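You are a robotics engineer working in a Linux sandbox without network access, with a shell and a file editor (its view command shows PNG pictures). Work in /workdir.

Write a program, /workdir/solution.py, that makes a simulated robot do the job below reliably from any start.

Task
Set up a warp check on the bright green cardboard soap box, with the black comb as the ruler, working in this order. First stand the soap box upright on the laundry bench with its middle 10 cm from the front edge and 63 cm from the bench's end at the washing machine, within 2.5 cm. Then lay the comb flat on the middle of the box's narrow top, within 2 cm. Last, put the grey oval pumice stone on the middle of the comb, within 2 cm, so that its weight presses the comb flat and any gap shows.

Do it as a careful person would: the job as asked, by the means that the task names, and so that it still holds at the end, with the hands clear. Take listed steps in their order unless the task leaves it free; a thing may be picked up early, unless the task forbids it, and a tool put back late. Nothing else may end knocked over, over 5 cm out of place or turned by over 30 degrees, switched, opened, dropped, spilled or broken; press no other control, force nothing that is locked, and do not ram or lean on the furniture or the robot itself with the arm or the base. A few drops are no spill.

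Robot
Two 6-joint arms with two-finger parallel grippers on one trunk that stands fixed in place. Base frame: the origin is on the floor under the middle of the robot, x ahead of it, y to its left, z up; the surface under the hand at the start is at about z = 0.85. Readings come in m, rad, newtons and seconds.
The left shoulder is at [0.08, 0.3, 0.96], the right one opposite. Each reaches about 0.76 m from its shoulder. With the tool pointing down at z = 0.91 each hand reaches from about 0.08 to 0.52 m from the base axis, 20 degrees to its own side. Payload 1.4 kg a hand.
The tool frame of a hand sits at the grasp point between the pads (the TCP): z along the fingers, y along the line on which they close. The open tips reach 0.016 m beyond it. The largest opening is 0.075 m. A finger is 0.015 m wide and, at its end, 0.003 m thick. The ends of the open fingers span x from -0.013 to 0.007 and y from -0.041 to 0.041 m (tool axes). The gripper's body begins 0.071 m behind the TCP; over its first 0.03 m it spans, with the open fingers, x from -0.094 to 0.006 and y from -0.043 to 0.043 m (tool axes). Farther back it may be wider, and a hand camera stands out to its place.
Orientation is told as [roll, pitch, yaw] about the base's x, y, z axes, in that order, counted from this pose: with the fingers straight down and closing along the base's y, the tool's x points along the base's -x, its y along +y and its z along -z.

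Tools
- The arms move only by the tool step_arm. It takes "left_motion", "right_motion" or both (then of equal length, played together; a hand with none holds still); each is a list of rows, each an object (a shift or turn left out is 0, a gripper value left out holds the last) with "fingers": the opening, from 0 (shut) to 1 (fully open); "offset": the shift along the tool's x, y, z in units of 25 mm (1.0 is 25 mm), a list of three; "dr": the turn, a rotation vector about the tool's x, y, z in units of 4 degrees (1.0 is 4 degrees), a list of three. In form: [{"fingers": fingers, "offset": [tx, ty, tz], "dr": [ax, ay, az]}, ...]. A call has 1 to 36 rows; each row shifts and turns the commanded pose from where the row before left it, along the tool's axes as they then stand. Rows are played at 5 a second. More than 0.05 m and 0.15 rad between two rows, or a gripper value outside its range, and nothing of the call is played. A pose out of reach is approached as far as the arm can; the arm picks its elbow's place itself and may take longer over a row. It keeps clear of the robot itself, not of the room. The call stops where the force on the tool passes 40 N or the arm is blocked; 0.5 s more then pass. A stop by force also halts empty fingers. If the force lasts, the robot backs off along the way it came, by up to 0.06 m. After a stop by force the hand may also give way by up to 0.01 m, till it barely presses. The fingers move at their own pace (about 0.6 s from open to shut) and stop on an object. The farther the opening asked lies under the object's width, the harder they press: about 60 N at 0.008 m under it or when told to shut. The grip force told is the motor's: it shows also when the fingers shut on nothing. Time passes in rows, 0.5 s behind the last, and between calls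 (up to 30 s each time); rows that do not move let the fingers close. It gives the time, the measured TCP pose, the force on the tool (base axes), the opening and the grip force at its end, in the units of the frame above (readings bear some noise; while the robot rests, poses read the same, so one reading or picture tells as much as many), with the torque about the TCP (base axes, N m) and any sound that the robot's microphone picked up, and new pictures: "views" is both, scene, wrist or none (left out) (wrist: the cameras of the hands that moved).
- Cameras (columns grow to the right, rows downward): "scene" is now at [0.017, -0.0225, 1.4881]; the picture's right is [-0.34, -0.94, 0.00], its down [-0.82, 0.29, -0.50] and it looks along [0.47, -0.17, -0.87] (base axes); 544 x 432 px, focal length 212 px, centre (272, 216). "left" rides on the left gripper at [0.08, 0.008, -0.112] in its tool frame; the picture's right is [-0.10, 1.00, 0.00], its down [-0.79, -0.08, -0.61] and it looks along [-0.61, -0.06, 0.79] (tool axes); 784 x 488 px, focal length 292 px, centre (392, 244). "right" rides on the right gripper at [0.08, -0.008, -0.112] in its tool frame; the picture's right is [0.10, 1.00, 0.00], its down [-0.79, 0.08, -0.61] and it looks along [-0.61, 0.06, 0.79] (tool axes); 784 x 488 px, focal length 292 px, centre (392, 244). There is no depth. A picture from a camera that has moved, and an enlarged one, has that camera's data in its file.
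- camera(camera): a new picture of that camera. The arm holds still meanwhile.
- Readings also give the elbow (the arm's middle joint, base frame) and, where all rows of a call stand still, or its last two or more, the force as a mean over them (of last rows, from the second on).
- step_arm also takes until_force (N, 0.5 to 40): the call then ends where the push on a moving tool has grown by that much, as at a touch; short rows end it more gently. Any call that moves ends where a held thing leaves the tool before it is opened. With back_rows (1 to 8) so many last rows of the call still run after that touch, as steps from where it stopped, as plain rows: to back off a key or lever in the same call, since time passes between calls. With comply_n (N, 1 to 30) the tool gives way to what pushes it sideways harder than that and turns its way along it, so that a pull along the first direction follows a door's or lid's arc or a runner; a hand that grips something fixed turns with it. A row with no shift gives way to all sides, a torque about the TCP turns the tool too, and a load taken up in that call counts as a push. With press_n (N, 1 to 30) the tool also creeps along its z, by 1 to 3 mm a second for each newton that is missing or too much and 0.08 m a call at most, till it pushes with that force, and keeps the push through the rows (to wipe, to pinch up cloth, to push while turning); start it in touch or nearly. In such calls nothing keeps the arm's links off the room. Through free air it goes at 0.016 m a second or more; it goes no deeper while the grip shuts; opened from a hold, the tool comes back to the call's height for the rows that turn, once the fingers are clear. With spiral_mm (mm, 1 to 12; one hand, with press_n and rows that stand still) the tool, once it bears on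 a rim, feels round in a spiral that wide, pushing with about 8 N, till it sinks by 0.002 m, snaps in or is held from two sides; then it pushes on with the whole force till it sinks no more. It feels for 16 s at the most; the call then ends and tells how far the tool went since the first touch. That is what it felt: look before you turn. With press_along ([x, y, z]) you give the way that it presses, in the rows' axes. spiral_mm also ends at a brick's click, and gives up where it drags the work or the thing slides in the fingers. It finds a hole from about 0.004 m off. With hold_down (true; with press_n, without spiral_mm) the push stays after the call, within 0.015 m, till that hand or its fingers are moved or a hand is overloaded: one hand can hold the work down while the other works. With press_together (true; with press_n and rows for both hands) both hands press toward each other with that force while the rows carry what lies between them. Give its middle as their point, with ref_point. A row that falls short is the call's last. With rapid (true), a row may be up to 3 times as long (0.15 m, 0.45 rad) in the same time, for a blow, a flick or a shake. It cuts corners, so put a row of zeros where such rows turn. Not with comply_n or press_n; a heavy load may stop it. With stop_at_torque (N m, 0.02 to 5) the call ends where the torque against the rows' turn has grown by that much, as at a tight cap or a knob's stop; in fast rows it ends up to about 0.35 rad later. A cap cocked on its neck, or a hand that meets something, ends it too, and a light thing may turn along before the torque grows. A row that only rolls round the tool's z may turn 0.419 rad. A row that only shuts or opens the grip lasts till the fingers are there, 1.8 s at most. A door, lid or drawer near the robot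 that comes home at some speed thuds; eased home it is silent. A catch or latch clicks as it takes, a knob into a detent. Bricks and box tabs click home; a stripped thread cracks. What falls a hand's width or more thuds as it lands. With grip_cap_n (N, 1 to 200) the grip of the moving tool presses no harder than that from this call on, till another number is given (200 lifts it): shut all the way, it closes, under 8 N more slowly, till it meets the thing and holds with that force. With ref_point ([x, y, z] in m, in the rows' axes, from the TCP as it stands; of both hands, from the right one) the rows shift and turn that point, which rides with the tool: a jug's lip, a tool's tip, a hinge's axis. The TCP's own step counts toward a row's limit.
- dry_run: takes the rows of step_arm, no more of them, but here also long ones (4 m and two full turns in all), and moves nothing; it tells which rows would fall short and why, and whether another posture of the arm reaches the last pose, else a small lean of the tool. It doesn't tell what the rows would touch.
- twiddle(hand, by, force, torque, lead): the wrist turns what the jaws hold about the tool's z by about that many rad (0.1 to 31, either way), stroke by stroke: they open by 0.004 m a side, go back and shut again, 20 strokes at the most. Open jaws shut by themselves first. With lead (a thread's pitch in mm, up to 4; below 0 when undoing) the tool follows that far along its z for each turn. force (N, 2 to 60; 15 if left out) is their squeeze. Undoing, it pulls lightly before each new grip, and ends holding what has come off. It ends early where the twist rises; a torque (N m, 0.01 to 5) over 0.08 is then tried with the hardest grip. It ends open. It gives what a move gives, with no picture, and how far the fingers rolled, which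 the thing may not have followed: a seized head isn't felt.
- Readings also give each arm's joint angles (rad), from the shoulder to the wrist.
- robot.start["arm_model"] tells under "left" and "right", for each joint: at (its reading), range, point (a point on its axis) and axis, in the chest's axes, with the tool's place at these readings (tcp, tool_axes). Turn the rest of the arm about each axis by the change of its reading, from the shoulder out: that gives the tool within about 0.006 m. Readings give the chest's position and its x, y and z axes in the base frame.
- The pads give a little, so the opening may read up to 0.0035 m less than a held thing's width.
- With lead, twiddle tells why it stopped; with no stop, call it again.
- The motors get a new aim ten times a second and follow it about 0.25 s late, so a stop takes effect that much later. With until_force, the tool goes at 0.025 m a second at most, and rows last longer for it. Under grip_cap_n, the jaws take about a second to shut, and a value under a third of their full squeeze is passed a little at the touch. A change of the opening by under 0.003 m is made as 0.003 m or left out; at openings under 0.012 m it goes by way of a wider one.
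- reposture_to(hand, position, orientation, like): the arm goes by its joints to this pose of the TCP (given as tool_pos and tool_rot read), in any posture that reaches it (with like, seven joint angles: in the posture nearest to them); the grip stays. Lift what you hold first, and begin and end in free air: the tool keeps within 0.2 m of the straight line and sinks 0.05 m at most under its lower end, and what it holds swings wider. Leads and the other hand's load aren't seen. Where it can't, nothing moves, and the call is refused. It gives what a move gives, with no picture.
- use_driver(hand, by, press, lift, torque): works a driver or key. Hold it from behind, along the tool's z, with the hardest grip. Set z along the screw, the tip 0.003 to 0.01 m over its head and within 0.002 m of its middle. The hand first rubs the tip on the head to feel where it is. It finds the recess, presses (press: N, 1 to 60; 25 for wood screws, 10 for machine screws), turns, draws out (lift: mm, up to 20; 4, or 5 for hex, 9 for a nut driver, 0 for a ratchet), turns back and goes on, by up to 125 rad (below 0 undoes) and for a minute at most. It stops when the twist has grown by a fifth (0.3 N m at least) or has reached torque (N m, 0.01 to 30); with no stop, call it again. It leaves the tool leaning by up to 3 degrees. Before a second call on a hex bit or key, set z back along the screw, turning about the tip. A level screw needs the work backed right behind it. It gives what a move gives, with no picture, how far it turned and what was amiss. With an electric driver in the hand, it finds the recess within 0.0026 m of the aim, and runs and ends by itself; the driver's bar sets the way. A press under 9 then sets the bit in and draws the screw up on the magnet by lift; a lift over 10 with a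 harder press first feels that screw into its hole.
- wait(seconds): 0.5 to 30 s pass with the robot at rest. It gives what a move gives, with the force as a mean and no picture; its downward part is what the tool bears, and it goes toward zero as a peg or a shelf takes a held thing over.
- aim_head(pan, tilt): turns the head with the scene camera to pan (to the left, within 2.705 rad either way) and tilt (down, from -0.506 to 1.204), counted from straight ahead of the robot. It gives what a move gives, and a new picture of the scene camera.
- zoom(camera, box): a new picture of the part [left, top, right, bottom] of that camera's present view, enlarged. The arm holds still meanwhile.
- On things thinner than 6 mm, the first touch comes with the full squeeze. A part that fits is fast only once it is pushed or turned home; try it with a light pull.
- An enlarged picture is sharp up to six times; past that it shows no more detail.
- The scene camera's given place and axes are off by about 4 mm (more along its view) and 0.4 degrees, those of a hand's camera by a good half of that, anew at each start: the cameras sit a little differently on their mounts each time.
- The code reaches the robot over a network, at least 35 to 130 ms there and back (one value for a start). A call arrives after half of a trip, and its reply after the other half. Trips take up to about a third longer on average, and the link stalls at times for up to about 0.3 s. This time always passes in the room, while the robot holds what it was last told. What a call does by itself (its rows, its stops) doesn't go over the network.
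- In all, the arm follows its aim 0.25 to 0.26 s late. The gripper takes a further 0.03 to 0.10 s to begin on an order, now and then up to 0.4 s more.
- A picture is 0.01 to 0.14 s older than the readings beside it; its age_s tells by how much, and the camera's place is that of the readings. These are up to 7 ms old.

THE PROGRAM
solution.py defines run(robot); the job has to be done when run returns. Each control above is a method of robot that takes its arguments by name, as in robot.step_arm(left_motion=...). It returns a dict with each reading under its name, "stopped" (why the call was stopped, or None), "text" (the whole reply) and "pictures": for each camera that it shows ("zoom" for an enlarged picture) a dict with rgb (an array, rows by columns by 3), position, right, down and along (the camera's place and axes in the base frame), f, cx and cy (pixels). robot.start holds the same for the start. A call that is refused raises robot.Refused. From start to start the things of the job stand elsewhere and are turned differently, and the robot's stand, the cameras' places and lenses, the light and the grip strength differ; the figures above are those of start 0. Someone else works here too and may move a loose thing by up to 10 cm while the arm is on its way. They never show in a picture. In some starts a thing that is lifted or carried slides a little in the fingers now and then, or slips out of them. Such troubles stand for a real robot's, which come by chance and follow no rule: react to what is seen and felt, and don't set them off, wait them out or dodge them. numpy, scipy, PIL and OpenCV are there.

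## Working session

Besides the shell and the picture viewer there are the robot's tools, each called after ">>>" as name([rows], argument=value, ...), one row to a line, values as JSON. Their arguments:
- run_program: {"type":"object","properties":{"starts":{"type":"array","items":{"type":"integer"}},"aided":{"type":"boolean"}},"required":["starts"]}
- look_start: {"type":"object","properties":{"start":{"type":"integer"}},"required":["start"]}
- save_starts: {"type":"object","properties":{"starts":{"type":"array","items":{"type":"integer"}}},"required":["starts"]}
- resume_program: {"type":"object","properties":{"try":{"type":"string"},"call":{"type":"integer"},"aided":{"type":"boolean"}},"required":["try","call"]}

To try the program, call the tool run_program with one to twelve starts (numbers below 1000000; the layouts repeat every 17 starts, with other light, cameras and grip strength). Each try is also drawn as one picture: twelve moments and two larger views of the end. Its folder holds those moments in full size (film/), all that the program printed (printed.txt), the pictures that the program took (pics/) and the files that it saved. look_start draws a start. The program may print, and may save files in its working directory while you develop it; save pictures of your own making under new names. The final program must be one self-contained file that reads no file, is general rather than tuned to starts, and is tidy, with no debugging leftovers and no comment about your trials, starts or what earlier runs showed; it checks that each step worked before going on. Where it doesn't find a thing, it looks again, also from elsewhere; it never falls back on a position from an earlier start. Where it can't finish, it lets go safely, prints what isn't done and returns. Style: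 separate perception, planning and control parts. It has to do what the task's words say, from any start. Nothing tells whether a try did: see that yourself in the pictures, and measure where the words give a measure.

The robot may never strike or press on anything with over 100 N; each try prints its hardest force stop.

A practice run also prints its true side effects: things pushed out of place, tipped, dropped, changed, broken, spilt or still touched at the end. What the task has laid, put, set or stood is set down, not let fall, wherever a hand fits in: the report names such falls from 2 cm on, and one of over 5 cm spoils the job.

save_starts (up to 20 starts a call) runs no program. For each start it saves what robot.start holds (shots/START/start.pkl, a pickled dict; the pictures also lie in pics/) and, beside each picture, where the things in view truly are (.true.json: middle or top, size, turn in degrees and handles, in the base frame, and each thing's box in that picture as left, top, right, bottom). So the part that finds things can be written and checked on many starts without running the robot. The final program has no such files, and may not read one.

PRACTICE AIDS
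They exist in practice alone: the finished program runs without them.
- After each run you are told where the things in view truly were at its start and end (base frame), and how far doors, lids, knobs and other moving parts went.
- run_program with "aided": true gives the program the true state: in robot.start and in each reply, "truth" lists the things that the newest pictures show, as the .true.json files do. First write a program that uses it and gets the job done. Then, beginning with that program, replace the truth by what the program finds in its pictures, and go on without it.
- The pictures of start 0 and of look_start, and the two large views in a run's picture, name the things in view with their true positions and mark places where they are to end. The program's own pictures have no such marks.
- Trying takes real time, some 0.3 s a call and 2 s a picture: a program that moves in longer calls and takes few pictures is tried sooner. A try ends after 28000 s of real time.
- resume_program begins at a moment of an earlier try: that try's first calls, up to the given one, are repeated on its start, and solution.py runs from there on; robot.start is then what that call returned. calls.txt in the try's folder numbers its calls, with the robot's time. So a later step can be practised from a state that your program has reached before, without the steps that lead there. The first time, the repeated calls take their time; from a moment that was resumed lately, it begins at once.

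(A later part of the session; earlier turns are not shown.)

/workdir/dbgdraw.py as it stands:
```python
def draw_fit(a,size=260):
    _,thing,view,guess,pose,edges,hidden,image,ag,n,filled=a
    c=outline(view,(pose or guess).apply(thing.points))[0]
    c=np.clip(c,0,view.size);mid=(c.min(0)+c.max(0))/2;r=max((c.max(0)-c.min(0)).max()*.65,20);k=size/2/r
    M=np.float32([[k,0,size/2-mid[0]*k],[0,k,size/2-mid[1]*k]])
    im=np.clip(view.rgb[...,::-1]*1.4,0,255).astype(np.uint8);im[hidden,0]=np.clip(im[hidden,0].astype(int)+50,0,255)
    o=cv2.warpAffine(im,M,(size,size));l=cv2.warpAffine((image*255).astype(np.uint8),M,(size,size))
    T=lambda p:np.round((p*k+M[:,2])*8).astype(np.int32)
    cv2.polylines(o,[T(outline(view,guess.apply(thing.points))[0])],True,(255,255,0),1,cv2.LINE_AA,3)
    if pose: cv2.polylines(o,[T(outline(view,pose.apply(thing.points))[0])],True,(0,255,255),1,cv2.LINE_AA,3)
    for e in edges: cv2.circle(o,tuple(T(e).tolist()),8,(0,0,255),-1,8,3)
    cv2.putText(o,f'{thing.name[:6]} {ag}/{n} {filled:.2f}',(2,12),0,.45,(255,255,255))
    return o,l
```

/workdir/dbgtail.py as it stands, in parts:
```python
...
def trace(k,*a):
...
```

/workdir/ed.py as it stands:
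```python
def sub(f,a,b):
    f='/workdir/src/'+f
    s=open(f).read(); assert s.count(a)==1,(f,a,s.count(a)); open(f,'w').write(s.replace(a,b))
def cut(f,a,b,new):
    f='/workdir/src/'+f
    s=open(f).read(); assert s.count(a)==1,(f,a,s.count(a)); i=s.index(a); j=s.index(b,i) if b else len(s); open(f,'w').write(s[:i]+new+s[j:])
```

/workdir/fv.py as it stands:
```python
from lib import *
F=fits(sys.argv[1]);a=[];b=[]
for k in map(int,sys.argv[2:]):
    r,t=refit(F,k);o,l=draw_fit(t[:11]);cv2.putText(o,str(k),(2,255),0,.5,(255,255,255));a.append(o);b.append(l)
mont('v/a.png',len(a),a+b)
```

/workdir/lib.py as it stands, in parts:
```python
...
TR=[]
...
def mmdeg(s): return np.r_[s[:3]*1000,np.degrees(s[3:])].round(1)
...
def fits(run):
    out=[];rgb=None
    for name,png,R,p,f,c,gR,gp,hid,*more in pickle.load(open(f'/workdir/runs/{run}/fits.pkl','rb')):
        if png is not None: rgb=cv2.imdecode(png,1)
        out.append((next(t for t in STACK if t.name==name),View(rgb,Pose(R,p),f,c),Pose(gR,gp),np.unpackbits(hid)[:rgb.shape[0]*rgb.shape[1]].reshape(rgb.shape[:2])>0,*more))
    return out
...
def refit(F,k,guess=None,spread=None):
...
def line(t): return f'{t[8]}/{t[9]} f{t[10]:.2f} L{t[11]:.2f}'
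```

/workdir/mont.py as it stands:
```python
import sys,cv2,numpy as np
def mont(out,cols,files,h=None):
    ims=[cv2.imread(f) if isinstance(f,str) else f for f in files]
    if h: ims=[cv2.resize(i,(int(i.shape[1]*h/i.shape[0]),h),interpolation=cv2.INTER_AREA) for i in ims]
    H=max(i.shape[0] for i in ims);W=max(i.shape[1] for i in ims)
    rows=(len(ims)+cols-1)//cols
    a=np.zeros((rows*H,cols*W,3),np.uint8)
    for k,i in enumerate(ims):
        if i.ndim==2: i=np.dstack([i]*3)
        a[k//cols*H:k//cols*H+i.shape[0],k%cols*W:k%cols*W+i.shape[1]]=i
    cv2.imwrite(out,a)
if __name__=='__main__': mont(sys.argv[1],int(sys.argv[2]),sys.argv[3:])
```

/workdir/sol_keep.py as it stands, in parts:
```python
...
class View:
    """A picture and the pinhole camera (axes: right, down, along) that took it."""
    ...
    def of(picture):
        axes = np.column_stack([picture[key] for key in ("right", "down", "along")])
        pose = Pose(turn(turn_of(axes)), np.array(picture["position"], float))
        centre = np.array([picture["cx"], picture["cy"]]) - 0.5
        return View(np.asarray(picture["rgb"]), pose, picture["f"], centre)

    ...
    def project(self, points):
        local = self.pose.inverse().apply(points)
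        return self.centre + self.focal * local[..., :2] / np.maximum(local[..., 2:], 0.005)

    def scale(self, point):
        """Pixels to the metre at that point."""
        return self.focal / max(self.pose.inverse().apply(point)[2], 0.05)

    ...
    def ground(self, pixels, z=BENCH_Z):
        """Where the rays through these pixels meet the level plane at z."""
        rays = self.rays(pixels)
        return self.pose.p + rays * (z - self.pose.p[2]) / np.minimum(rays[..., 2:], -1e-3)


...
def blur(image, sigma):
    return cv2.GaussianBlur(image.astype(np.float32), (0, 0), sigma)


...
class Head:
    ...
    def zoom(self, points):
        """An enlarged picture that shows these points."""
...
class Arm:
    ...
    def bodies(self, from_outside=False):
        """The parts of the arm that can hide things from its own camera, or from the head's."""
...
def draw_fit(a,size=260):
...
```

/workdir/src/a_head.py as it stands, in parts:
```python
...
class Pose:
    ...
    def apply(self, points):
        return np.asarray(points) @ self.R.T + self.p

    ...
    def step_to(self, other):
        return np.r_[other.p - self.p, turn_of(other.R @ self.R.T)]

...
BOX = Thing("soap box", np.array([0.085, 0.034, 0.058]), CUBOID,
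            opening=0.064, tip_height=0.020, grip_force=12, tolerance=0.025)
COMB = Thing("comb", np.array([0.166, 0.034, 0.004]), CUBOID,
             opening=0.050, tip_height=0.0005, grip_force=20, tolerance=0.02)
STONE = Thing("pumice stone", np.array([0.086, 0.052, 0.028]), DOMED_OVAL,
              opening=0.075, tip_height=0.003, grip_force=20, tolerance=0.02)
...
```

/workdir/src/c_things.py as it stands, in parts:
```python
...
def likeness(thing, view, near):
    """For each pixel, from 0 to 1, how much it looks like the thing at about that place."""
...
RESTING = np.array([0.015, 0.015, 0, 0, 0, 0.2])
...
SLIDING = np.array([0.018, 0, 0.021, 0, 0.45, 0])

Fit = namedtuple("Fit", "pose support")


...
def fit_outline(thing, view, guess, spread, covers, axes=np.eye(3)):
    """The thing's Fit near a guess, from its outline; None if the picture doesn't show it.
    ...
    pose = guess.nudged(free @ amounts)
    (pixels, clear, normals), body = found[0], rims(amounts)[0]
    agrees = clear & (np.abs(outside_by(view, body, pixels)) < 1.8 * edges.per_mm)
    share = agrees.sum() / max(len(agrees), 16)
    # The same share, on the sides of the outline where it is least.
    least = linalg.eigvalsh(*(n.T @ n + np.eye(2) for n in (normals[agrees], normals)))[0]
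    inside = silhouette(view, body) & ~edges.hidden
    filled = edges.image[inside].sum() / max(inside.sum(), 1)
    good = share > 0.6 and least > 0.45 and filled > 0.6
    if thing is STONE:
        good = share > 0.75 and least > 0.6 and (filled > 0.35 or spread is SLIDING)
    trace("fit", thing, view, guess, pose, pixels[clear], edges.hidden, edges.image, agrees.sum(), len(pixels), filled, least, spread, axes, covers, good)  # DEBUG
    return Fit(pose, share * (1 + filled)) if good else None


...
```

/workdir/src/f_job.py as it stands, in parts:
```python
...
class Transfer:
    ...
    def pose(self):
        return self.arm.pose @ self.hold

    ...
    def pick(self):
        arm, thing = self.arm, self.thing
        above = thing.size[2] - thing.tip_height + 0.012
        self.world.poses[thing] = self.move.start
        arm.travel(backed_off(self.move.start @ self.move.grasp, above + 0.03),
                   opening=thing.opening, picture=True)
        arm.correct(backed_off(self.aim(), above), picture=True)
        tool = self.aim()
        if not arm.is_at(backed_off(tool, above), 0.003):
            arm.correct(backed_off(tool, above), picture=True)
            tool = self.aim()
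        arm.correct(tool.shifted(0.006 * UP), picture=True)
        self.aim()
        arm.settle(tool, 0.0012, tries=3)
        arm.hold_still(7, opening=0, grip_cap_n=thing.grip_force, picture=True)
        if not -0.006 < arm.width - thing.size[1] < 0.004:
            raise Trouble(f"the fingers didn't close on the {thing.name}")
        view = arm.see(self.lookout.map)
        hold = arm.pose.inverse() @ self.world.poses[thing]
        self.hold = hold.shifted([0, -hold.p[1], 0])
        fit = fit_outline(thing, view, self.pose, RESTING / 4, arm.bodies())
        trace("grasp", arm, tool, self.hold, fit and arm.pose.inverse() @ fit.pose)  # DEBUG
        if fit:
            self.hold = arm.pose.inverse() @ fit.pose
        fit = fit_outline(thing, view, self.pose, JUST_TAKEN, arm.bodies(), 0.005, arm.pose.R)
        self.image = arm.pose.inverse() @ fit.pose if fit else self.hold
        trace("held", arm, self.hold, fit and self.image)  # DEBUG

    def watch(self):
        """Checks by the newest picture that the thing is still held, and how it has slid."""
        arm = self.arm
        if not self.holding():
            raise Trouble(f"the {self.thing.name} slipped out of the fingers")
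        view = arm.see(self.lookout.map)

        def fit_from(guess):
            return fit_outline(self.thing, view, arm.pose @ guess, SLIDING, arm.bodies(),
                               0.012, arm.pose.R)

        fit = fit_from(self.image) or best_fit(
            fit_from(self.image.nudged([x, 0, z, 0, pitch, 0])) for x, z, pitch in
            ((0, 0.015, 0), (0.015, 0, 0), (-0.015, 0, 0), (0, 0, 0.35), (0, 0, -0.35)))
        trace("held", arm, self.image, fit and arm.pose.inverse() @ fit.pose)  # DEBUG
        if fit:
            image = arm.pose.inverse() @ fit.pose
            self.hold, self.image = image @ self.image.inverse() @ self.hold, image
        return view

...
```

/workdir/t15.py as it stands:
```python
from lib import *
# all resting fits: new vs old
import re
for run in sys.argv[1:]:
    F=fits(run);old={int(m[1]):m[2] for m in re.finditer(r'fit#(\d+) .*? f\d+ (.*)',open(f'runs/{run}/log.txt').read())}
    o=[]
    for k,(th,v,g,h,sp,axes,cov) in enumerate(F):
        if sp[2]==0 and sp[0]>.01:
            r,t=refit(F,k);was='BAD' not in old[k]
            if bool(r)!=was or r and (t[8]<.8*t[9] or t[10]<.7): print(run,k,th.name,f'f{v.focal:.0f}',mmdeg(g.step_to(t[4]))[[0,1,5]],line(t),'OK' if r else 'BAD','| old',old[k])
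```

```bash
cd /workdir && ls runs | tail -30; ls runs/007_start2; cat runs/007_start2/log.txt | cut -c1-200 | head -150
```

```text
002_start0
003_start12
004_start0
004_start12
004_start4
004_start7
005_start0
006_start0
006_start1
007_start2
007_start3
007_start4
007_start5
008_start4
calls.txt
film
film.png
fits.pkl
fits.png
log.txt
pics
printed.txt
solution.py
  play r t2.2 n8 at [0.3964, -0.3034, 0.9572] lag -1.2 -0.2 -7.1 / 0.0 1.0 0.0 F[-0.2, 0.2, -1.7] w0.075 g0.2 
  play l t4.5 n8 at [0.3062, 0.3009, 0.9598] lag -1.2 0.0 -5.2 / 0.0 0.8 0.0 F[0.1, -0.4, -1.6] w0.075 g0.0 
  play r t8.5 n17 at [0.0866, -0.5194, 0.9845] lag -0.0 -0.9 -0.5 / 0.1 0.2 0.3 F[0.9, -1.2, 2.0] w0.075 g0.0 
  play l t12.3 n16 at [0.0869, 0.518, 0.9851] lag 0.3 -0.3 0.1 / -0.4 0.3 -0.4 F[0.4, 0.7, 0.7] w0.075 g0.1 
head 3.1 -1.7 -0.4 / 0.1 -0.0 0.1
front 0.25216833 0.0049354364
mark [ 0.4   -0.146  0.85 ] -7.440786129085082e-16
   see r err -0.0 -2.0 -0.0 / 0.8 0.1 -0.1 shift [-2.  -0.5  4.5] (359, 323) 
   see l err 1.3 2.0 -0.5 / -2.4 -0.0 1.9 shift None (278, 274) 
search pumice stone [0.53, 0.82, 0.68]
   fit#0 pumice stone f1157 4.3 0.7 0.0 / 0.0 0.0 -6.0 110/120 0.87 L0.81 
   fit#1 pumice stone f1046 -0.4 -2.3 0.0 / 0.0 0.0 -2.3 68/120 0.75 L0.51 BAD
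   fit#2 pumice stone f1388 -10.6 8.8 0.0 / 0.0 0.0 92.7 42/120 0.46 L0.31 BAD
search comb [0.71, 0.6]
   fit#3 comb f1174 7.7 -1.2 0.0 / 0.0 0.0 -0.0 114/120 0.93 L0.76 
   fit#4 comb f1068 -3.5 -3.1 0.0 / 0.0 0.0 0.0 53/120 0.74 L0.44 BAD
search soap box [0.93]
   fit#5 soap box f1339 -0.8 0.6 0.0 / 0.0 0.0 -0.5 119/120 0.95 L0.97 
WORLD pumi [0.4104, 0.2528, 0.864] y0.0 miss inf; comb [0.4588, -0.3265, 0.852] y-0.0 miss inf; soap [0.4898, -0.0408, 0.879] y-0.5 miss 138.3; 10
MOVE right soap box tilt 22 to [0.4, -0.146, 0.879] y-0.0 merit 0.0
  play r t33.9 n25 at [0.4369, -0.0404, 0.971] lag -3.5 -0.0 4.3 / 0.0 0.1 0.1 F[-3.6, -2.5, -1.4] w0.0641 g0.0 
   see r err 0.9 -2.8 -3.3 / -1.4 0.7 0.2 shift [0.5 1.1 0.5] (437, 419) 
   fit#6 soap box f292 0.4 0.3 0.0 / 0.0 0.0 0.2 116/120 0.97 L0.87 
  play r t36.4 n7 at [0.4604, -0.0396, 0.9379] lag -2.0 0.6 5.5 / -0.0 -0.5 -0.2 F[-3.0, -1.8, -0.4] w0.0641 g0.1 
   see r err 1.1 -3.0 -3.3 / -1.4 0.7 0.2 shift [0.1 1.1 0.6] (386, 363) 
   fit#7 soap box f292 -0.2 -0.1 0.0 / 0.0 0.0 -0.2 115/120 0.97 L0.85 
  play r t39.0 n8 at [0.4876, -0.0415, 0.8917] lag -3.0 -0.3 4.6 / -0.1 -0.2 -0.4 F[-3.7, -2.5, 0.0] w0.0641 g0.0 
   see r err 1.0 -3.1 -3.5 / -1.4 0.8 0.2 shift [ 0.6  0.9 -0.1] (291, 276) 
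   fit#8 soap box f292 0.1 0.1 0.0 / 0.0 0.0 0.1 112/112 0.97 L1.00 
  play r t40.7 n4 at [0.491, -0.0395, 0.8887] lag -0.7 0.6 6.6 / 0.2 -0.4 -0.3 F[-0.6, -0.9, 0.0] w0.0641 g0.0 
  play r t42.1 n4 at [0.4883, -0.0412, 0.8813] lag -1.0 0.0 1.2 / 0.1 -0.1 -0.3 F[1.5, 1.0, 1.2] w0.0641 g0.0 
  play r t43.5 n4 at [0.4876, -0.0404, 0.8826] lag -2.1 0.2 -2.9 / -0.0 0.2 -0.0 F[0.1, -0.1, -0.5] w0.0641 g0.1 
  play r t47.8 n7 at [0.4876, -0.04, 0.8827] lag -2.1 0.6 -2.8 / -0.0 0.2 -0.0 F[0.1, 0.8, 0.8] w0.0339 g14.2 
   see r err 1.7 -4.5 -3.9 / -1.3 0.9 0.1 shift None (297, 283) 
   fit#9 soap box f292 0.0 -0.1 0.0 / 0.0 -0.0 -0.3 70/70 0.98 L1.00 
 GRASP off -0.4 -0.9 -4.4 / -0.1 0.4 0.1 fit -0.0 -0.1 0.0 / 0.1 0.0 0.3
   fit#10 soap box f292 0.5 0.0 -0.7 / -0.1 -0.1 -0.0 70/70 0.98 L1.00 
 HELD -0.2 0.0 0.8 / 0.1 -0.1 -0.0
  play r t50.3 n8 at [0.4387, -0.0941, 0.896] lag -4.4 -0.3 -9.3 / -0.9 1.3 -0.1 F[5.4, 4.6, -0.8] w0.0339 g13.8 
   see r err 0.9 -2.6 -3.5 / -1.3 0.9 0.2 shift None (352, 334) 
   fit#11 soap box f292 0.2 -0.0 -0.5 / -0.0 0.2 -0.0 71/71 0.98 L1.00 
 HELD 0.0 0.0 0.6 / -0.0 0.2 -0.0
bare 12699 0
  play r t52.7 n7 at [0.3942, -0.1467, 0.8995] lag -3.7 -0.7 -6.3 / -0.8 1.4 -0.4 F[4.6, 2.3, -1.0] w0.0339 g14.3 
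   see r err 1.1 -2.0 -2.8 / -1.1 0.9 0.2 shift None (330, 306) 
   fit#12 soap box f292 0.6 -0.0 -0.3 / -0.0 -1.0 0.0 70/70 0.98 L1.00 
 HELD -0.4 0.0 0.5 / -0.0 -1.0 0.0
  play r t54.5 n4 at [0.398, -0.1456, 0.8955] lag -3.2 -0.4 -3.9 / -0.6 0.9 -0.3 F[1.7, 2.0, -0.8] w0.0339 g14.2 
   see r err 1.2 -2.1 -2.5 / -1.0 0.9 0.2 shift None (313, 283) 
   fit#13 soap box f292 -0.4 -0.0 0.0 / -0.0 0.4 0.0 70/70 0.98 L1.00 
 HELD 0.4 0.0 -0.1 / 0.0 0.4 -0.0
  play r t56.2 n4 at [0.3979, -0.1462, 0.8894] lag -3.2 -0.6 -1.7 / -0.3 0.5 -0.1 F[1.3, 1.5, -0.6] w0.0339 g14.5 
   see r err 1.4 -2.4 -2.2 / -1.1 0.9 0.2 shift None (280, 258) 
   fit#14 soap box f292 -0.5 -0.0 0.0 / -0.0 0.1 0.0 70/70 0.98 L1.00 
 HELD 0.4 0.0 -0.2 / 0.0 0.1 -0.0
  play r t57.8 n4 at [0.3975, -0.1461, 0.883] lag -4.0 -0.7 -1.9 / -0.2 0.6 0.0 F[-3.5, -0.5, -1.5] w0.0339 g14.3 
   see r err 1.6 -2.9 -1.9 / -1.0 0.8 0.1 shift None (252, 229) 
   fit#15 soap box f292 0.3 0.0 0.0 / 0.0 -0.6 -0.0 71/71 0.98 L1.00 
 HELD -0.3 0.0 0.1 / -0.0 -0.6 0.0
 RELEASE off -0.3 -0.6 0.2 / 0.1 -0.5 0.1
  play r t59.4 n3 at [0.3983, -0.1463, 0.8833] lag -3.4 -0.4 -1.9 / -0.1 0.4 0.0 F[-1.8, -1.4, -0.8] w0.0459 g0.1 
  play r t62.0 n10 at [0.3652, -0.147, 0.9294] lag -1.3 -0.5 -6.9 / -0.2 0.7 0.4 F[0.7, -0.8, -1.4] w0.0459 g0.1 
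  play r t66.7 n20 at [0.0847, -0.5207, 0.9859] lag -1.9 -2.2 0.9 / -0.4 0.1 -0.3 F[0.4, -1.1, 2.4] w0.0459 g0.1 
   fit#16 pumice stone f1166 -0.2 -0.0 0.0 / 0.0 0.0 0.1 104/120 0.86 L0.82 
   fit#17 comb f1184 -0.0 0.0 0.0 / 0.0 0.0 0.0 114/120 0.93 L0.76 
   fit#18 soap box f1222 -1.4 -0.6 0.0 / 0.0 0.0 -0.1 104/120 0.90 L0.82 
WORLD pumi [0.4102, 0.2528, 0.864] y0.2 miss inf; comb [0.4587, -0.3265, 0.852] y0.0 miss inf; soap [0.3986, -0.1466, 0.879] y-0.1 miss 1.5; 10
MOVE right comb tilt 22 to [0.3986, -0.1466, 0.91] y-0.1 merit 0.0
  play r t71.6 n18 at [0.4219, -0.3273, 0.9169] lag -0.2 -0.8 4.2 / 0.2 -0.6 -0.1 F[0.1, -0.8, 2.8] w0.0498 g0.1 
   see r err 0.9 -0.5 -1.4 / 0.2 1.0 -0.1 shift None (270, 235) 
   fit#19 comb f292 0.5 -0.2 0.0 / 0.0 0.0 0.1 115/120 0.94 L0.86 
  play r t74.0 n7 at [0.4379, -0.3261, 0.8802] lag -2.9 -0.2 1.7 / 0.3 0.1 -0.1 F[-1.6, 0.0, -0.2] w0.0498 g0.1 
   see r err 1.1 -0.5 -1.3 / 0.2 1.0 -0.1 shift None (213, 198) 
   fit#20 comb f292 -0.1 -0.1 0.0 / 0.0 0.0 -0.0 119/120 0.95 L0.99 
  play r t75.8 n4 at [0.439, -0.3263, 0.8806] lag -4.3 0.3 -0.5 / 0.3 0.5 -0.2 F[-3.6, 0.1, 1.0] w0.0498 g0.0 
   see r err 0.9 -0.4 -1.2 / 0.2 1.1 -0.1 shift None (215, 197) 
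   fit#21 comb f292 0.1 0.0 0.0 / 0.0 0.0 0.0 120/120 0.95 L1.00 
  play r t77.5 n5 at [0.4524, -0.3272, 0.8753] lag -1.8 -0.1 1.6 / 0.0 -0.2 -0.2 F[-1.2, -1.6, 0.3] w0.0498 g0.0 
   see r err 1.0 -0.5 -1.2 / 0.2 1.1 -0.1 shift None (201, 187) 
   fit#22 comb f292 -0.1 -0.0 0.0 / 0.0 0.0 0.0 120/120 0.95 L1.00 
  play r t79.2 n4 at [0.4527, -0.3273, 0.8707] lag 1.0 -0.6 5.1 / -0.1 -0.9 -0.2 F[-0.3, -0.5, 2.2] w0.0498 g0.0 
  play r t80.6 n4 at [0.4509, -0.3271, 0.8672] lag 2.1 -1.0 5.1 / -0.2 -1.0 -0.2 F[-0.5, -0.6, 2.2] w0.0498 g0.0 
  play r t83.5 n7 at [0.4507, -0.3261, 0.8674] lag 1.9 0.0 5.3 / -0.2 -1.0 -0.1 F[-2.1, -0.2, 0.9] w0.033 g19.9 
   see r err 1.2 -0.3 -1.1 / 0.2 1.1 -0.0 shift None (182, 169) 
   fit#23 comb f292 0.1 0.2 0.0 / -0.0 0.0 -0.0 94/94 0.96 L1.00 
 GRASP off 1.0 0.9 0.3 / -0.0 -0.2 0.1 fit -0.1 0.2 0.0 / 0.0 0.0 0.0
   fit#24 comb f292 0.6 0.2 -2.1 / -1.8 0.4 -0.0 94/94 0.98 L1.00 
 HELD 0.2 0.2 2.2 / 1.7 0.4 -0.7
  play r t86.9 n13 at [0.4087, -0.213, 0.9443] lag -3.2 -2.2 -6.2 / 0.1 0.9 0.2 F[-0.8, -1.0, -2.2] w0.033 g19.9 
   see r err 1.2 -2.3 -2.0 / -0.5 1.1 -0.0 shift None (277, 247) 
   fit#25 comb f292 0.9 -0.0 -1.0 / 0.0 -0.5 0.0 95/95 0.98 L1.00 
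 HELD -0.4 0.0 1.3 / 0.0 -0.5 0.0
   fit#26 soap box f292 0.4 0.1 0.0 / 0.0 0.0 1.1 120/120 0.92 L1.00 
 SUPPORT soap box 0.4 0.1 0.0 / 0.0 0.0 1.1
  play r t89.3 n7 at [0.3873, -0.1483, 0.9531] lag -2.2 -1.5 1.5 / 0.3 -0.1 -0.0 F[-2.7, -2.7, -2.4] w0.033 g20.0 
   see r err 1.5 -3.5 -2.2 / -1.0 0.8 -0.0 shift None (362, 344) 
   fit#27 comb f292 -0.2 0.0 0.7 / -0.0 0.4 -0.0 95/95 0.97 L1.00 
 HELD -0.1 0.0 -0.7 / 0.0 0.4 0.0
  play r t91.4 n5 at [0.3916, -0.1463, 0.9391] lag -0.2 -1.0 4.8 / 0.2 -0.2 0.0 F[0.8, 0.1, 1.9] w0.033 g19.5 
   see r err 2.0 -3.9 -1.9 / -1.0 0.8 -0.0 shift None (354, 336) 
   fit#28 comb f292 -0.4 -0.0 -0.0 / 0.0 -0.1 0.0 94/95 0.98 L0.98 
 HELD 0.4 0.0 -0.1 / -0.0 -0.1 -0.0
  play r t93.2 n4 at [0.3904, -0.1466, 0.9302] lag 0.2 -0.8 5.1 / 0.0 -0.5 0.2 F[1.5, -0.5, 3.2] w0.033 g19.6 
   see r err 1.9 -3.8 -1.5 / -1.0 0.9 -0.0 shift None (351, 335) 
   fit#29 comb f292 0.8 0.0 -0.4 / 0.0 -0.4 0.0 94/95 0.98 L0.98 
 HELD -0.6 0.0 0.6 / -0.0 -0.4 -0.0
  play r t94.8 n4 at [0.3904, -0.1471, 0.9254] lag 1.2 -1.1 4.2 / -0.1 -0.7 0.2 F[0.1, 0.2, 2.0] w0.033 g19.9 
   see r err 1.7 -3.1 -2.0 / -1.1 0.8 0.1 shift None (356, 335) 
   fit#30 comb f292 -0.2 0.0 1.6 / 0.0 -1.0 0.0 92/93 0.98 L0.98 
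 HELD -0.4 0.0 -1.5 / 0.0 -1.0 -0.0
  play r t96.5 n4 at [0.3904, -0.1465, 0.9251] lag 1.7 -0.7 4.4 / -0.2 -1.6 -0.1 F[-3.9, -2.4, 0.3] w0.033 g19.5 
   see r err 1.6 -2.8 -1.8 / -1.1 0.7 0.1 shift None (353, 336) 
   fit#31 comb f292 -0.2 0.0 0.7 / -0.0 -0.5 0.0 90/92 0.98 L0.97 
 HELD -0.0 0.0 -0.7 / -0.0 -0.5 -0.0
 RELEASE off 0.5 0.6 1.1 / -0.2 -1.5 -0.2
  play r t99.0 n3 at [0.3906, -0.1463, 0.9257] lag 1.9 -0.9 4.8 / -0.3 -1.7 -0.1 F[-0.2, 0.8, 0.6] w0.0459 g0.2 
  play r t100.8 n6 at [0.3781, -0.1469, 0.9392] lag -1.4 -0.6 -5.0 / -0.3 0.6 0.5 F[2.4, 0.2, -1.4] w0.0459 g0.0 
  play r t105.4 n20 at [0.0865, -0.5225, 0.9856] lag -0.1 -4.0 0.6 / -0.5 0.3 0.1 F[0.9, -0.3, 1.1] w0.0459 g0.1 
   fit#32 pumice stone f1166 0.2 0.2 0.0 / 0.0 0.0 -0.3 110/120 0.86 L0.85 
   fit#33 comb f1174 -0.4 0.5 0.0 / 0.0 0.0 -0.3 113/120 0.92 L0.75 
   fit#34 soap box f1222 0.2 -0.6 0.0 / 0.0 0.0 0.3 27/42 0.78 L0.60 
WORLD pumi [0.4104, 0.2529, 0.864] y-0.2 miss inf; comb [0.3982, -0.1461, 0.91] y-0.4 miss 1.2; soap [0.3988, -0.1472, 0.879] y0.2 miss 1.7; 10
MOVE left pumice stone tilt 36 to [0.3982, -0.1466, 0.926] y-17.6 merit -1.4
  play l t110.4 n18 at [0.3666, 0.251, 0.9401] lag -0.9 -2.1 3.9 / -0.1 -0.4 0.1 F[-0.4, -0.7, 2.1] w0.075 g0.1 
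   see l err 1.2 0.7 -7.0 / -0.6 2.7 1.4 shift [-1.9 -0.2  4.4] (219, 203) 
   fit#35 pumice stone f292 -1.1 -1.3 0.0 / 0.0 0.0 -1.5 90/120 0.76 L0.63 
  play l t112.7 n6 at [0.3847, 0.254, 0.9046] lag -0.6 -0.3 2.3 / -0.1 -0.2 0.2 F[-1.8, 0.4, 2.8] w0.075 g0.1 
   see l err 1.1 0.8 -6.5 / -0.7 2.7 1.5 shift None (275, 265) 
   fit#36 pumice stone f292 -7.1 -1.3 0.0 / 0.0 0.0 26.2 22/120 0.17 L0.10 BAD
   fit#37 pumice stone f1166 None 0/30 0.00 L0.00 BAD
  play l t114.3 n3 at [0.3847, 0.2545, 0.905] lag -0.6 0.0 2.2 / -0.0 -0.2 0.2 F[-0.4, -0.9, 1.3] w0.075 g0.0 
  play l t116.6 n8 at [0.3598, 0.2549, 0.939] lag -0.8 -0.2 -6.0 / 0.1 0.7 -0.3 F[0.8, 1.3, -1.7] w0.075 g0.0 
PRINT Looking again: the pumice stone is no longer where it was.
  play l t120.8 n18 at [0.0856, 0.5167, 0.9835] lag -1.0 -1.6 -1.5 / 0.3 0.2 0.0 F[0.3, -1.8, -2.3] w0.075 g0.0 
   fit#38 pumice stone f1166 None 0/120 0.00 L0.00 BAD
search pumice stone [0.53, 0.55, 0.8, 0.67]
   fit#39 pumice stone f1212 4.6 0.8 0.0 / 0.0 0.0 -2.3 116/120 0.88 L0.95 
   fit#40 pumice stone f1083 0.2 -2.1 0.0 / 0.0 0.0 -5.6 72/120 0.75 L0.52 
   fit#41 pumice stone f1212 4.8 0.9 0.0 / 0.0 0.0 87.1 115/120 0.90 L0.93 
   fit#42 pumice stone f1388 -10.9 -6.4 0.0 / 0.0 0.0 32.8 31/120 0.45 L0.25 BAD
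   fit#43 comb f1174 -0.0 -0.0 0.0 / 0.0 0.0 -0.0 113/120 0.92 L0.75 
   fit#44 soap box f1212 -0.1 0.0 0.0 / 0.0 0.0 0.2 27/42 0.78 L0.60 
WORLD pumi [0.4821, 0.2939, 0.864] y-2.9 miss inf; comb [0.3981, -0.1461, 0.91] y-0.4 miss 1.2; soap [0.3987, -0.1471, 0.879] y0.3 miss 1.8; 10
MOVE left pumice stone tilt 36 to [0.3981, -0.1466, 0.926] y-34.8 merit -1.4
  play l t126.7 n19 at [0.4399, 0.2973, 0.9409] lag 0.5 1.2 4.6 / -0.1 -0.6 0.6 F[-0.7, 0.5, 2.3] w0.075 g0.0 
   see l err 0.8 0.2 -6.8 / -1.2 2.9 1.7 shift None (424, 392) 
   fit#45 pumice stone f292 -1.2 -1.5 0.0 / 0.0 0.0 -0.9 101/120 0.80 L0.79 
  play l t129.1 n7 at [0.454, 0.2946, 0.9039] lag -1.4 1.6 2.3 / -0.0 0.1 0.5 F[-0.4, 0.6, 1.0] w0.075 g0.1 
   see l err 0.7 0.2 -6.4 / -1.2 3.0 1.8 shift [-2.1 -0.5  4.7] (267, 249) 
   fit#46 pumice stone f292 -0.1 0.1 0.0 / 0.0 0.0 0.9 106/120 0.79 L0.83 
```

```bash
cd /workdir
python3 - <<'E'
from ed import *
sub('f_job.py',"JUST_TAKEN, arm.bodies(), 0.005, arm.pose.R)","JUST_TAKEN, arm.bodies(), arm.pose.R)")
cut('f_job.py',"\n        def fit_from(guess):",'        trace("held", arm, self.image',"        fit = fit_outline(self.thing, view, arm.pose @ self.image, SLIDING, arm.bodies(), arm.pose.R)\n")
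E
time python3 t15.py 007_start2 007_start3 007_start4 007_start5 | cut -c1-170
```

```text
007_start2 1 pumice stone f1046 [-0.5 -3.5 -3.6] 91/120 f0.71 L0.64 OK | old -0.4 -2.3 0.0 / 0.0 0.0 -2.3 68/120 0.75 L0.51 BAD
007_start2 34 soap box f1222 [-0.5 -2.8 -2.7] 29/37 f0.61 L0.76 OK | old 0.2 -0.6 0.0 / 0.0 0.0 0.3 27/42 0.78 L0.60 
007_start2 35 pumice stone f292 [-0.7 -0.9 -0.2] 117/120 f0.66 L0.95 OK | old -1.1 -1.3 0.0 / 0.0 0.0 -1.5 90/120 0.76 L0.63 
007_start2 40 pumice stone f1083 [-1.1 -3.  -4.2] 86/120 f0.68 L0.61 BAD | old 0.2 -2.1 0.0 / 0.0 0.0 -5.6 72/120 0.75 L0.52 
007_start2 41 pumice stone f1212 [ -4.9   5.6 -10.5] 60/120 f0.57 L0.48 BAD | old 4.8 0.9 0.0 / 0.0 0.0 87.1 115/120 0.90 L0.93 
007_start2 44 soap box f1212 [-0.5 -2.2 -3. ] 29/37 f0.60 L0.76 OK | old -0.1 0.0 0.0 / 0.0 0.0 0.2 27/42 0.78 L0.60 
007_start2 48 pumice stone f292 [0.1 0.4 0.7] 116/120 f0.62 L0.93 OK | old 1.7 0.3 0.0 / 0.0 0.0 2.8 103/120 0.70 L0.77 BAD
007_start2 87 soap box f1212 [0.4 0.2 0.1] 14/15 f0.62 L0.93 OK | old -0.5 -1.0 0.0 / 0.0 0.0 -2.3 14/14 0.82 L1.00 
007_start3 37 soap box f1284 [ 7.6 -3.2  1.6] 26/49 f0.42 L0.47 BAD | old 0.0 -0.5 0.0 / 0.0 0.0 0.2 24/39 0.78 L0.58 
007_start3 52 soap box f1284 [-0.5 -2.3 -3. ] 27/43 f0.49 L0.64 BAD | old 0.0 -0.0 0.0 / 0.0 0.0 0.0 24/39 0.77 L0.58 
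007_start3 60 comb f292 [0.  0.7 1.2] 74/104 f0.90 L0.65 OK | old -0.1 0.5 0.0 / 0.0 0.0 0.9 73/95 0.88 L0.76 
007_start3 68 soap box f1284 [-0.5 -2.2 -3.2] 28/28 f0.65 L1.00 OK | old -1.0 -2.2 0.0 / 0.0 0.0 -3.8 27/27 0.89 L1.00 
007_start4 5 comb f292 [ 9.  -0.6  0.1] 87/120 f0.76 L0.06 BAD | old 26.2 -0.5 0.0 / 0.0 0.0 0.0 111/120 0.92 L0.75 
007_start4 39 soap box f1235 [ 0.1 -0.4  0.3] 29/44 f0.72 L0.60 OK | old 0.2 -0.7 0.0 / 0.0 0.0 0.3 29/44 0.81 L0.60 
007_start5 2 pumice stone f1267 [-1.4 -2.7 -0.4] 92/120 f0.75 L0.66 OK | old 0.0 -2.6 0.0 / 0.0 0.0 2.3 66/120 0.77 L0.52 BAD
007_start5 37 soap box f1279 [ 9.1 -3.3  1. ] 27/37 f0.57 L0.59 BAD | old 0.1 -0.5 0.0 / 0.0 0.0 0.4 27/42 0.79 L0.60 
007_start5 52 soap box f1267 [ 9.8 -2.9  0.5] 27/37 f0.56 L0.59 BAD | old 0.1 0.0 0.0 / 0.0 0.0 -0.1 27/42 0.78 L0.60 
007_start5 59 comb f292 [0.  0.6 1.2] 81/106 f0.91 L0.74 OK | old 0.0 0.5 0.0 / 0.0 0.0 1.0 87/107 0.90 L0.80 
real	0m12.887s
user	0m12.797s
sys	0m0.264s
```

```bash
cd /workdir && python3 fv.py 007_start3 37 52 68 && cp v/a.png v/b.png && python3 fv.py 007_start5 37 52 2
```

```text
(no output)
```

View /workdir/v/b.png

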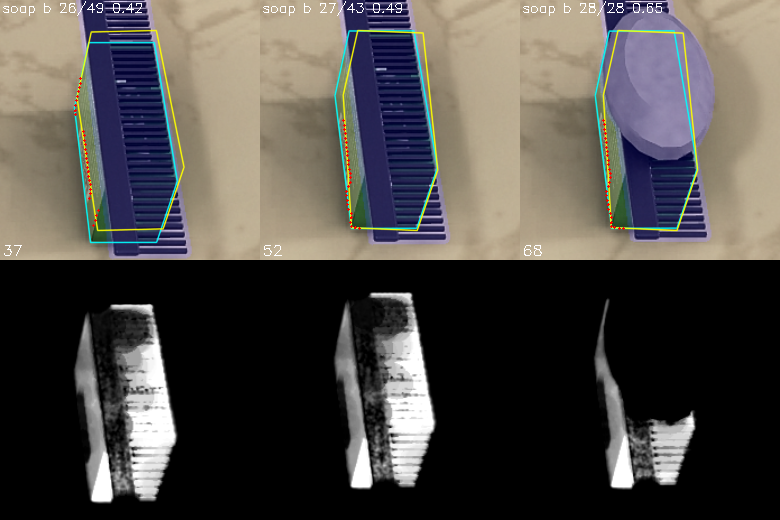

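View /workdir/v/a.png

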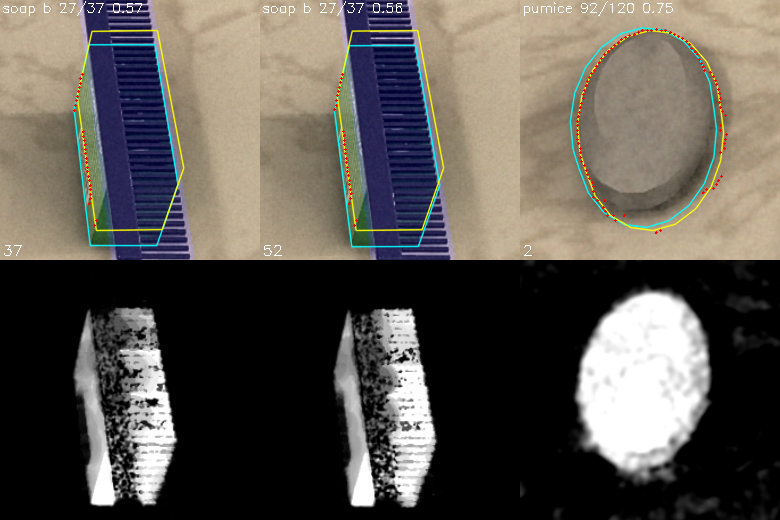

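```bash
cd /workdir && cat > t16.py <<'E'
from lib import *
F=fits('007_start5');r,t=refit(F,37)
th,v,g,h,sp,axes,cov=F[37]
o,l=draw_fit(t[:11],600)
im=t[7];gx=np.gradient(blur(im,1.4))[1]
t2=list(t[:11]);t2[7]=np.clip(np.abs(gx)*8,0,1);o2,l2=draw_fit(t2,600)
mont('v/a.png',3,[o,l,l2]);print(v.scale(g.p))
E
python3 t16.py
```

```text
1724.0077403292107
```

View /workdir/v/a.png

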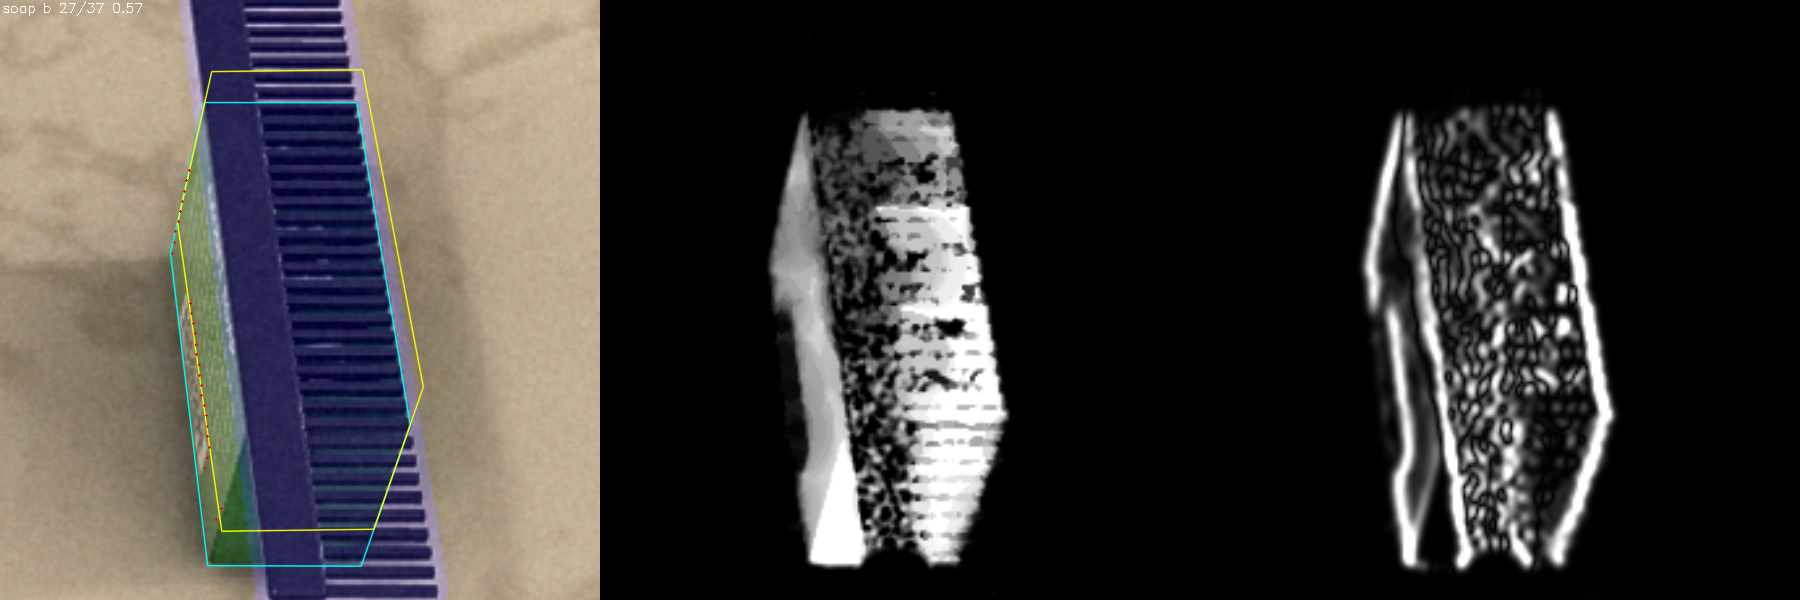

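```bash
cd /workdir && cat > t16.py <<'E'
from lib import *
ims=[]
for run in ['007_start2','007_start3','007_start4','007_start5']:
    F=fits(run);stone=None
    for k,(th,v,g,h,sp,axes,cov) in enumerate(F):
        if th is STONE and v.focal>400 and g.p[2]>.9 and abs(g.p[1]+.15)<.03: stone=g
        if th is BOX and v.focal>400 and h.sum()>100:
            p=v.project(g.p).astype(int)
            if not h[p[1],p[0]]: continue
            TR.clear();r=fit_outline(th,v,g,RESTING,[stone.apply(STONE.points)] if stone else []);t=TR[-1]
            print(run,k,mmdeg(g.step_to(t[4]))[[0,1,5]],line(t),bool(r));ims.append(draw_fit(t[:11],200)[0])
mont('v/a.png',8,ims)
E
python3 t16.py
```

```text
007_start2 34 [-0.   0.7 -0.7] 81/120 f0.56 L0.45 False
007_start2 44 [-0.   1.3 -0.9] 80/120 f0.56 L0.42 False
007_start2 87 [ 3.1 -3.4 -6.4] 39/55 f0.49 L0.62 False
007_start3 37 [ 0.2  0.6 -0.6] 90/120 f0.49 L0.69 False
007_start3 52 [ 0.2  1.1 -0.7] 91/120 f0.49 L0.69 False
007_start3 68 [ 3.4 -2.4 -4.6] 44/54 f0.52 L0.38 False
007_start4 39 [-0.   0.7 -1. ] 83/120 f0.57 L0.53 False
007_start5 37 [-0.   0.8 -0.7] 79/120 f0.50 L0.40 False
007_start5 52 [-0.1  1.3 -1.1] 83/120 f0.53 L0.46 False
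007_start5 67 [ 4.7 -2.4 -4.1] 47/54 f0.58 L0.65 False
```

View /workdir/v/a.png

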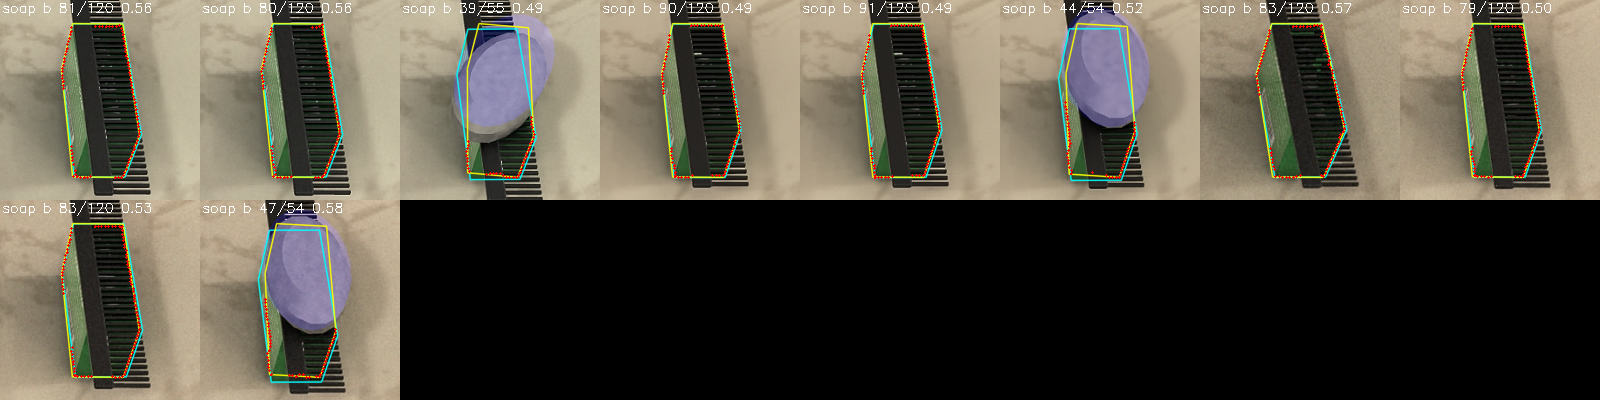

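```bash
cd /workdir
python3 - <<'E'
from ed import *
sub('c_things.py','''    good = share > 0.6 and least > 0.45 and filled > 0.6
    if thing is STONE:
        good = share > 0.75 and least > 0.6 and (filled > 0.35 or spread is SLIDING)
''','''    needed = PROOF[thing] * (1, 1, spread is not SLIDING)
    good = ((share, least, filled) >= needed).all()
''')
sub('c_things.py','''Fit = namedtuple("Fit", "pose support")
''','''# What a fit has to show: the share of its outline that lies on rims, that share on its
# weakest sides, and the mean likeness inside it.
PROOF = {BOX: np.array([0.55, 0.3, 0.4]), COMB: np.array([0.6, 0.45, 0.6]),
         STONE: np.array([0.75, 0.6, 0.35])}

Fit = namedtuple("Fit", "pose support")
''')
E
ls runs/007_start4/pics | head -30; grep -n "search" runs/007_start4/log.txt; cat runs/007_start4/calls.txt | head -24 | cut -c1-150; cat runs/007_start4/pics/$(ls runs/007_start4/pics | grep zoom.json | tail -1)
```

```text
000_left.json
000_left.png
000_right.json
000_right.png
000_scene.json
000_scene.png
001_right.json
001_right.png
002_left.json
002_left.png
006_scene.json
006_scene.png
007_zoom.json
007_zoom.png
008_scene.json
008_scene.png
009_zoom.json
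009_zoom.png
010_scene.json
010_scene.png
011_zoom.json
011_zoom.png
012_scene.json
012_scene.png
013_zoom.json
013_zoom.png
014_scene.json
014_scene.png
015_zoom.json
015_zoom.png
10:search pumice stone [0.75, 0.62]
13:search comb []
17:search comb [0.52, 0.39, 0.37]
24:search comb [0.65, 0.51, 0.41, 0.42]
29:search soap box [0.91]
1 2.2 s step_arm
2 4.4 s step_arm
3 8.4 s step_arm
4 12.4 s step_arm
5 13.6 s aim_head
6 13.6 s zoom
7 15.0 s aim_head
8 15.3 s zoom
9 16.8 s aim_head
10 16.9 s zoom
11 18.7 s aim_head
12 18.7 s zoom
13 20.6 s aim_head
14 20.7 s zoom
15 22.6 s zoom
16 24.0 s aim_head
17 24.1 s zoom
18 24.2 s zoom
19 24.3 s zoom
20 26.6 s zoom
21 26.7 s zoom
22 26.8 s zoom
23 31.6 s step_arm
24 36.5 s step_arm
{"position": [0.0292, -0.0001, 1.4976], "right": [-0.0011, -1.0, 0.0], "down": [-0.7945, 0.0009, -0.6072], "along": [0.6072, -0.0007, -0.7945], "f": 1235.3, "cx": -81.3, "cy": 134.7, "age_s": 0.024}
```

```bash
cd /workdir && cat >> lib.py <<'E'
def pic(run,name):
    d=json.load(open(f'/workdir/runs/{run}/pics/{name}.json'));d['rgb']=cv2.imread(f'/workdir/runs/{run}/pics/{name}.png')[...,::-1].copy();return View.of(d)
E
ls runs/007_start4/pics | grep png | sed -n 14,24p | tr '\n' ' '; cat > t17.py <<'E'
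from lib import *
ims=[]
for run in ['007_start4','007_start2']:
  for n in sorted(glob.glob(f'runs/{run}/pics/*zoom.png')):
    v=pic(run,n.split('/')[-1][:-4])
    if v.focal<330 and v.pose.R[1,2]**2<.01:
        print(n,v.focal,v.scale(v.ground(v.centre)),v.centre,v.size);c=v.ground(v.centre)
        ims+= [v.rgb[...,::-1],(likeness(COMB,v,c)*255).astype(np.uint8)];break
mont('v/a.png',2,ims)
E
python3 t17.py
```

```text
014_scene.png 015_zoom.png 016_zoom.png 017_scene.png 018_zoom.png 019_zoom.png 020_zoom.png 021_zoom.png 022_zoom.png 023_zoom.png 024_right.png Traceback (most recent call last):
  File "/workdir/t17.py", line 9, in <module>
    mont('v/a.png',2,ims)
    ~~~~^^^^^^^^^^^^^^^^^
  File "/workdir/mont.py", line 5, in mont
    H=max(i.shape[0] for i in ims);W=max(i.shape[1] for i in ims)
ValueError: max() iterable argument is empty
```

View /workdir/v/a.png

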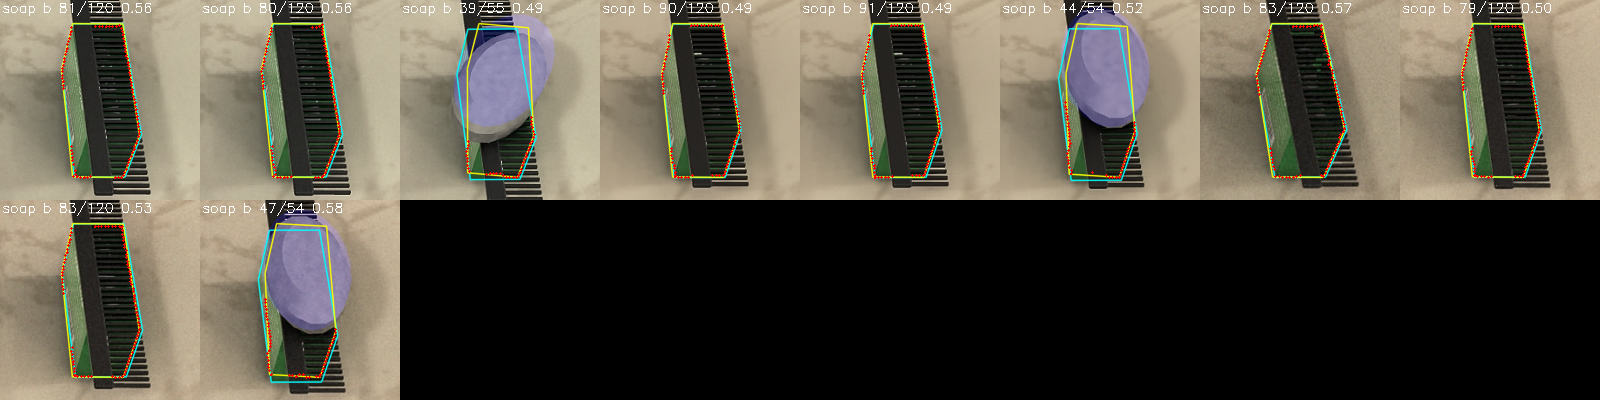

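```bash
cd /workdir && cat > t17.py <<'E'
from lib import *
ims=[]
for run in ['007_start4','007_start2']:
    v=pic(run,'021_zoom')
    print(v.focal,v.scale(v.ground(v.centre)),v.centre,v.size);c=v.ground(v.centre)
    ims+= [v.rgb[...,::-1],(likeness(COMB,v,c)*255).astype(np.uint8)]
mont('v/a.png',2,ims)
E
python3 t17.py
```

```text
344.2 422.29393514603396 [258.7 208.4] [544 432]
342.4 420.2205141014383 [258.1 203.9] [544 432]
```

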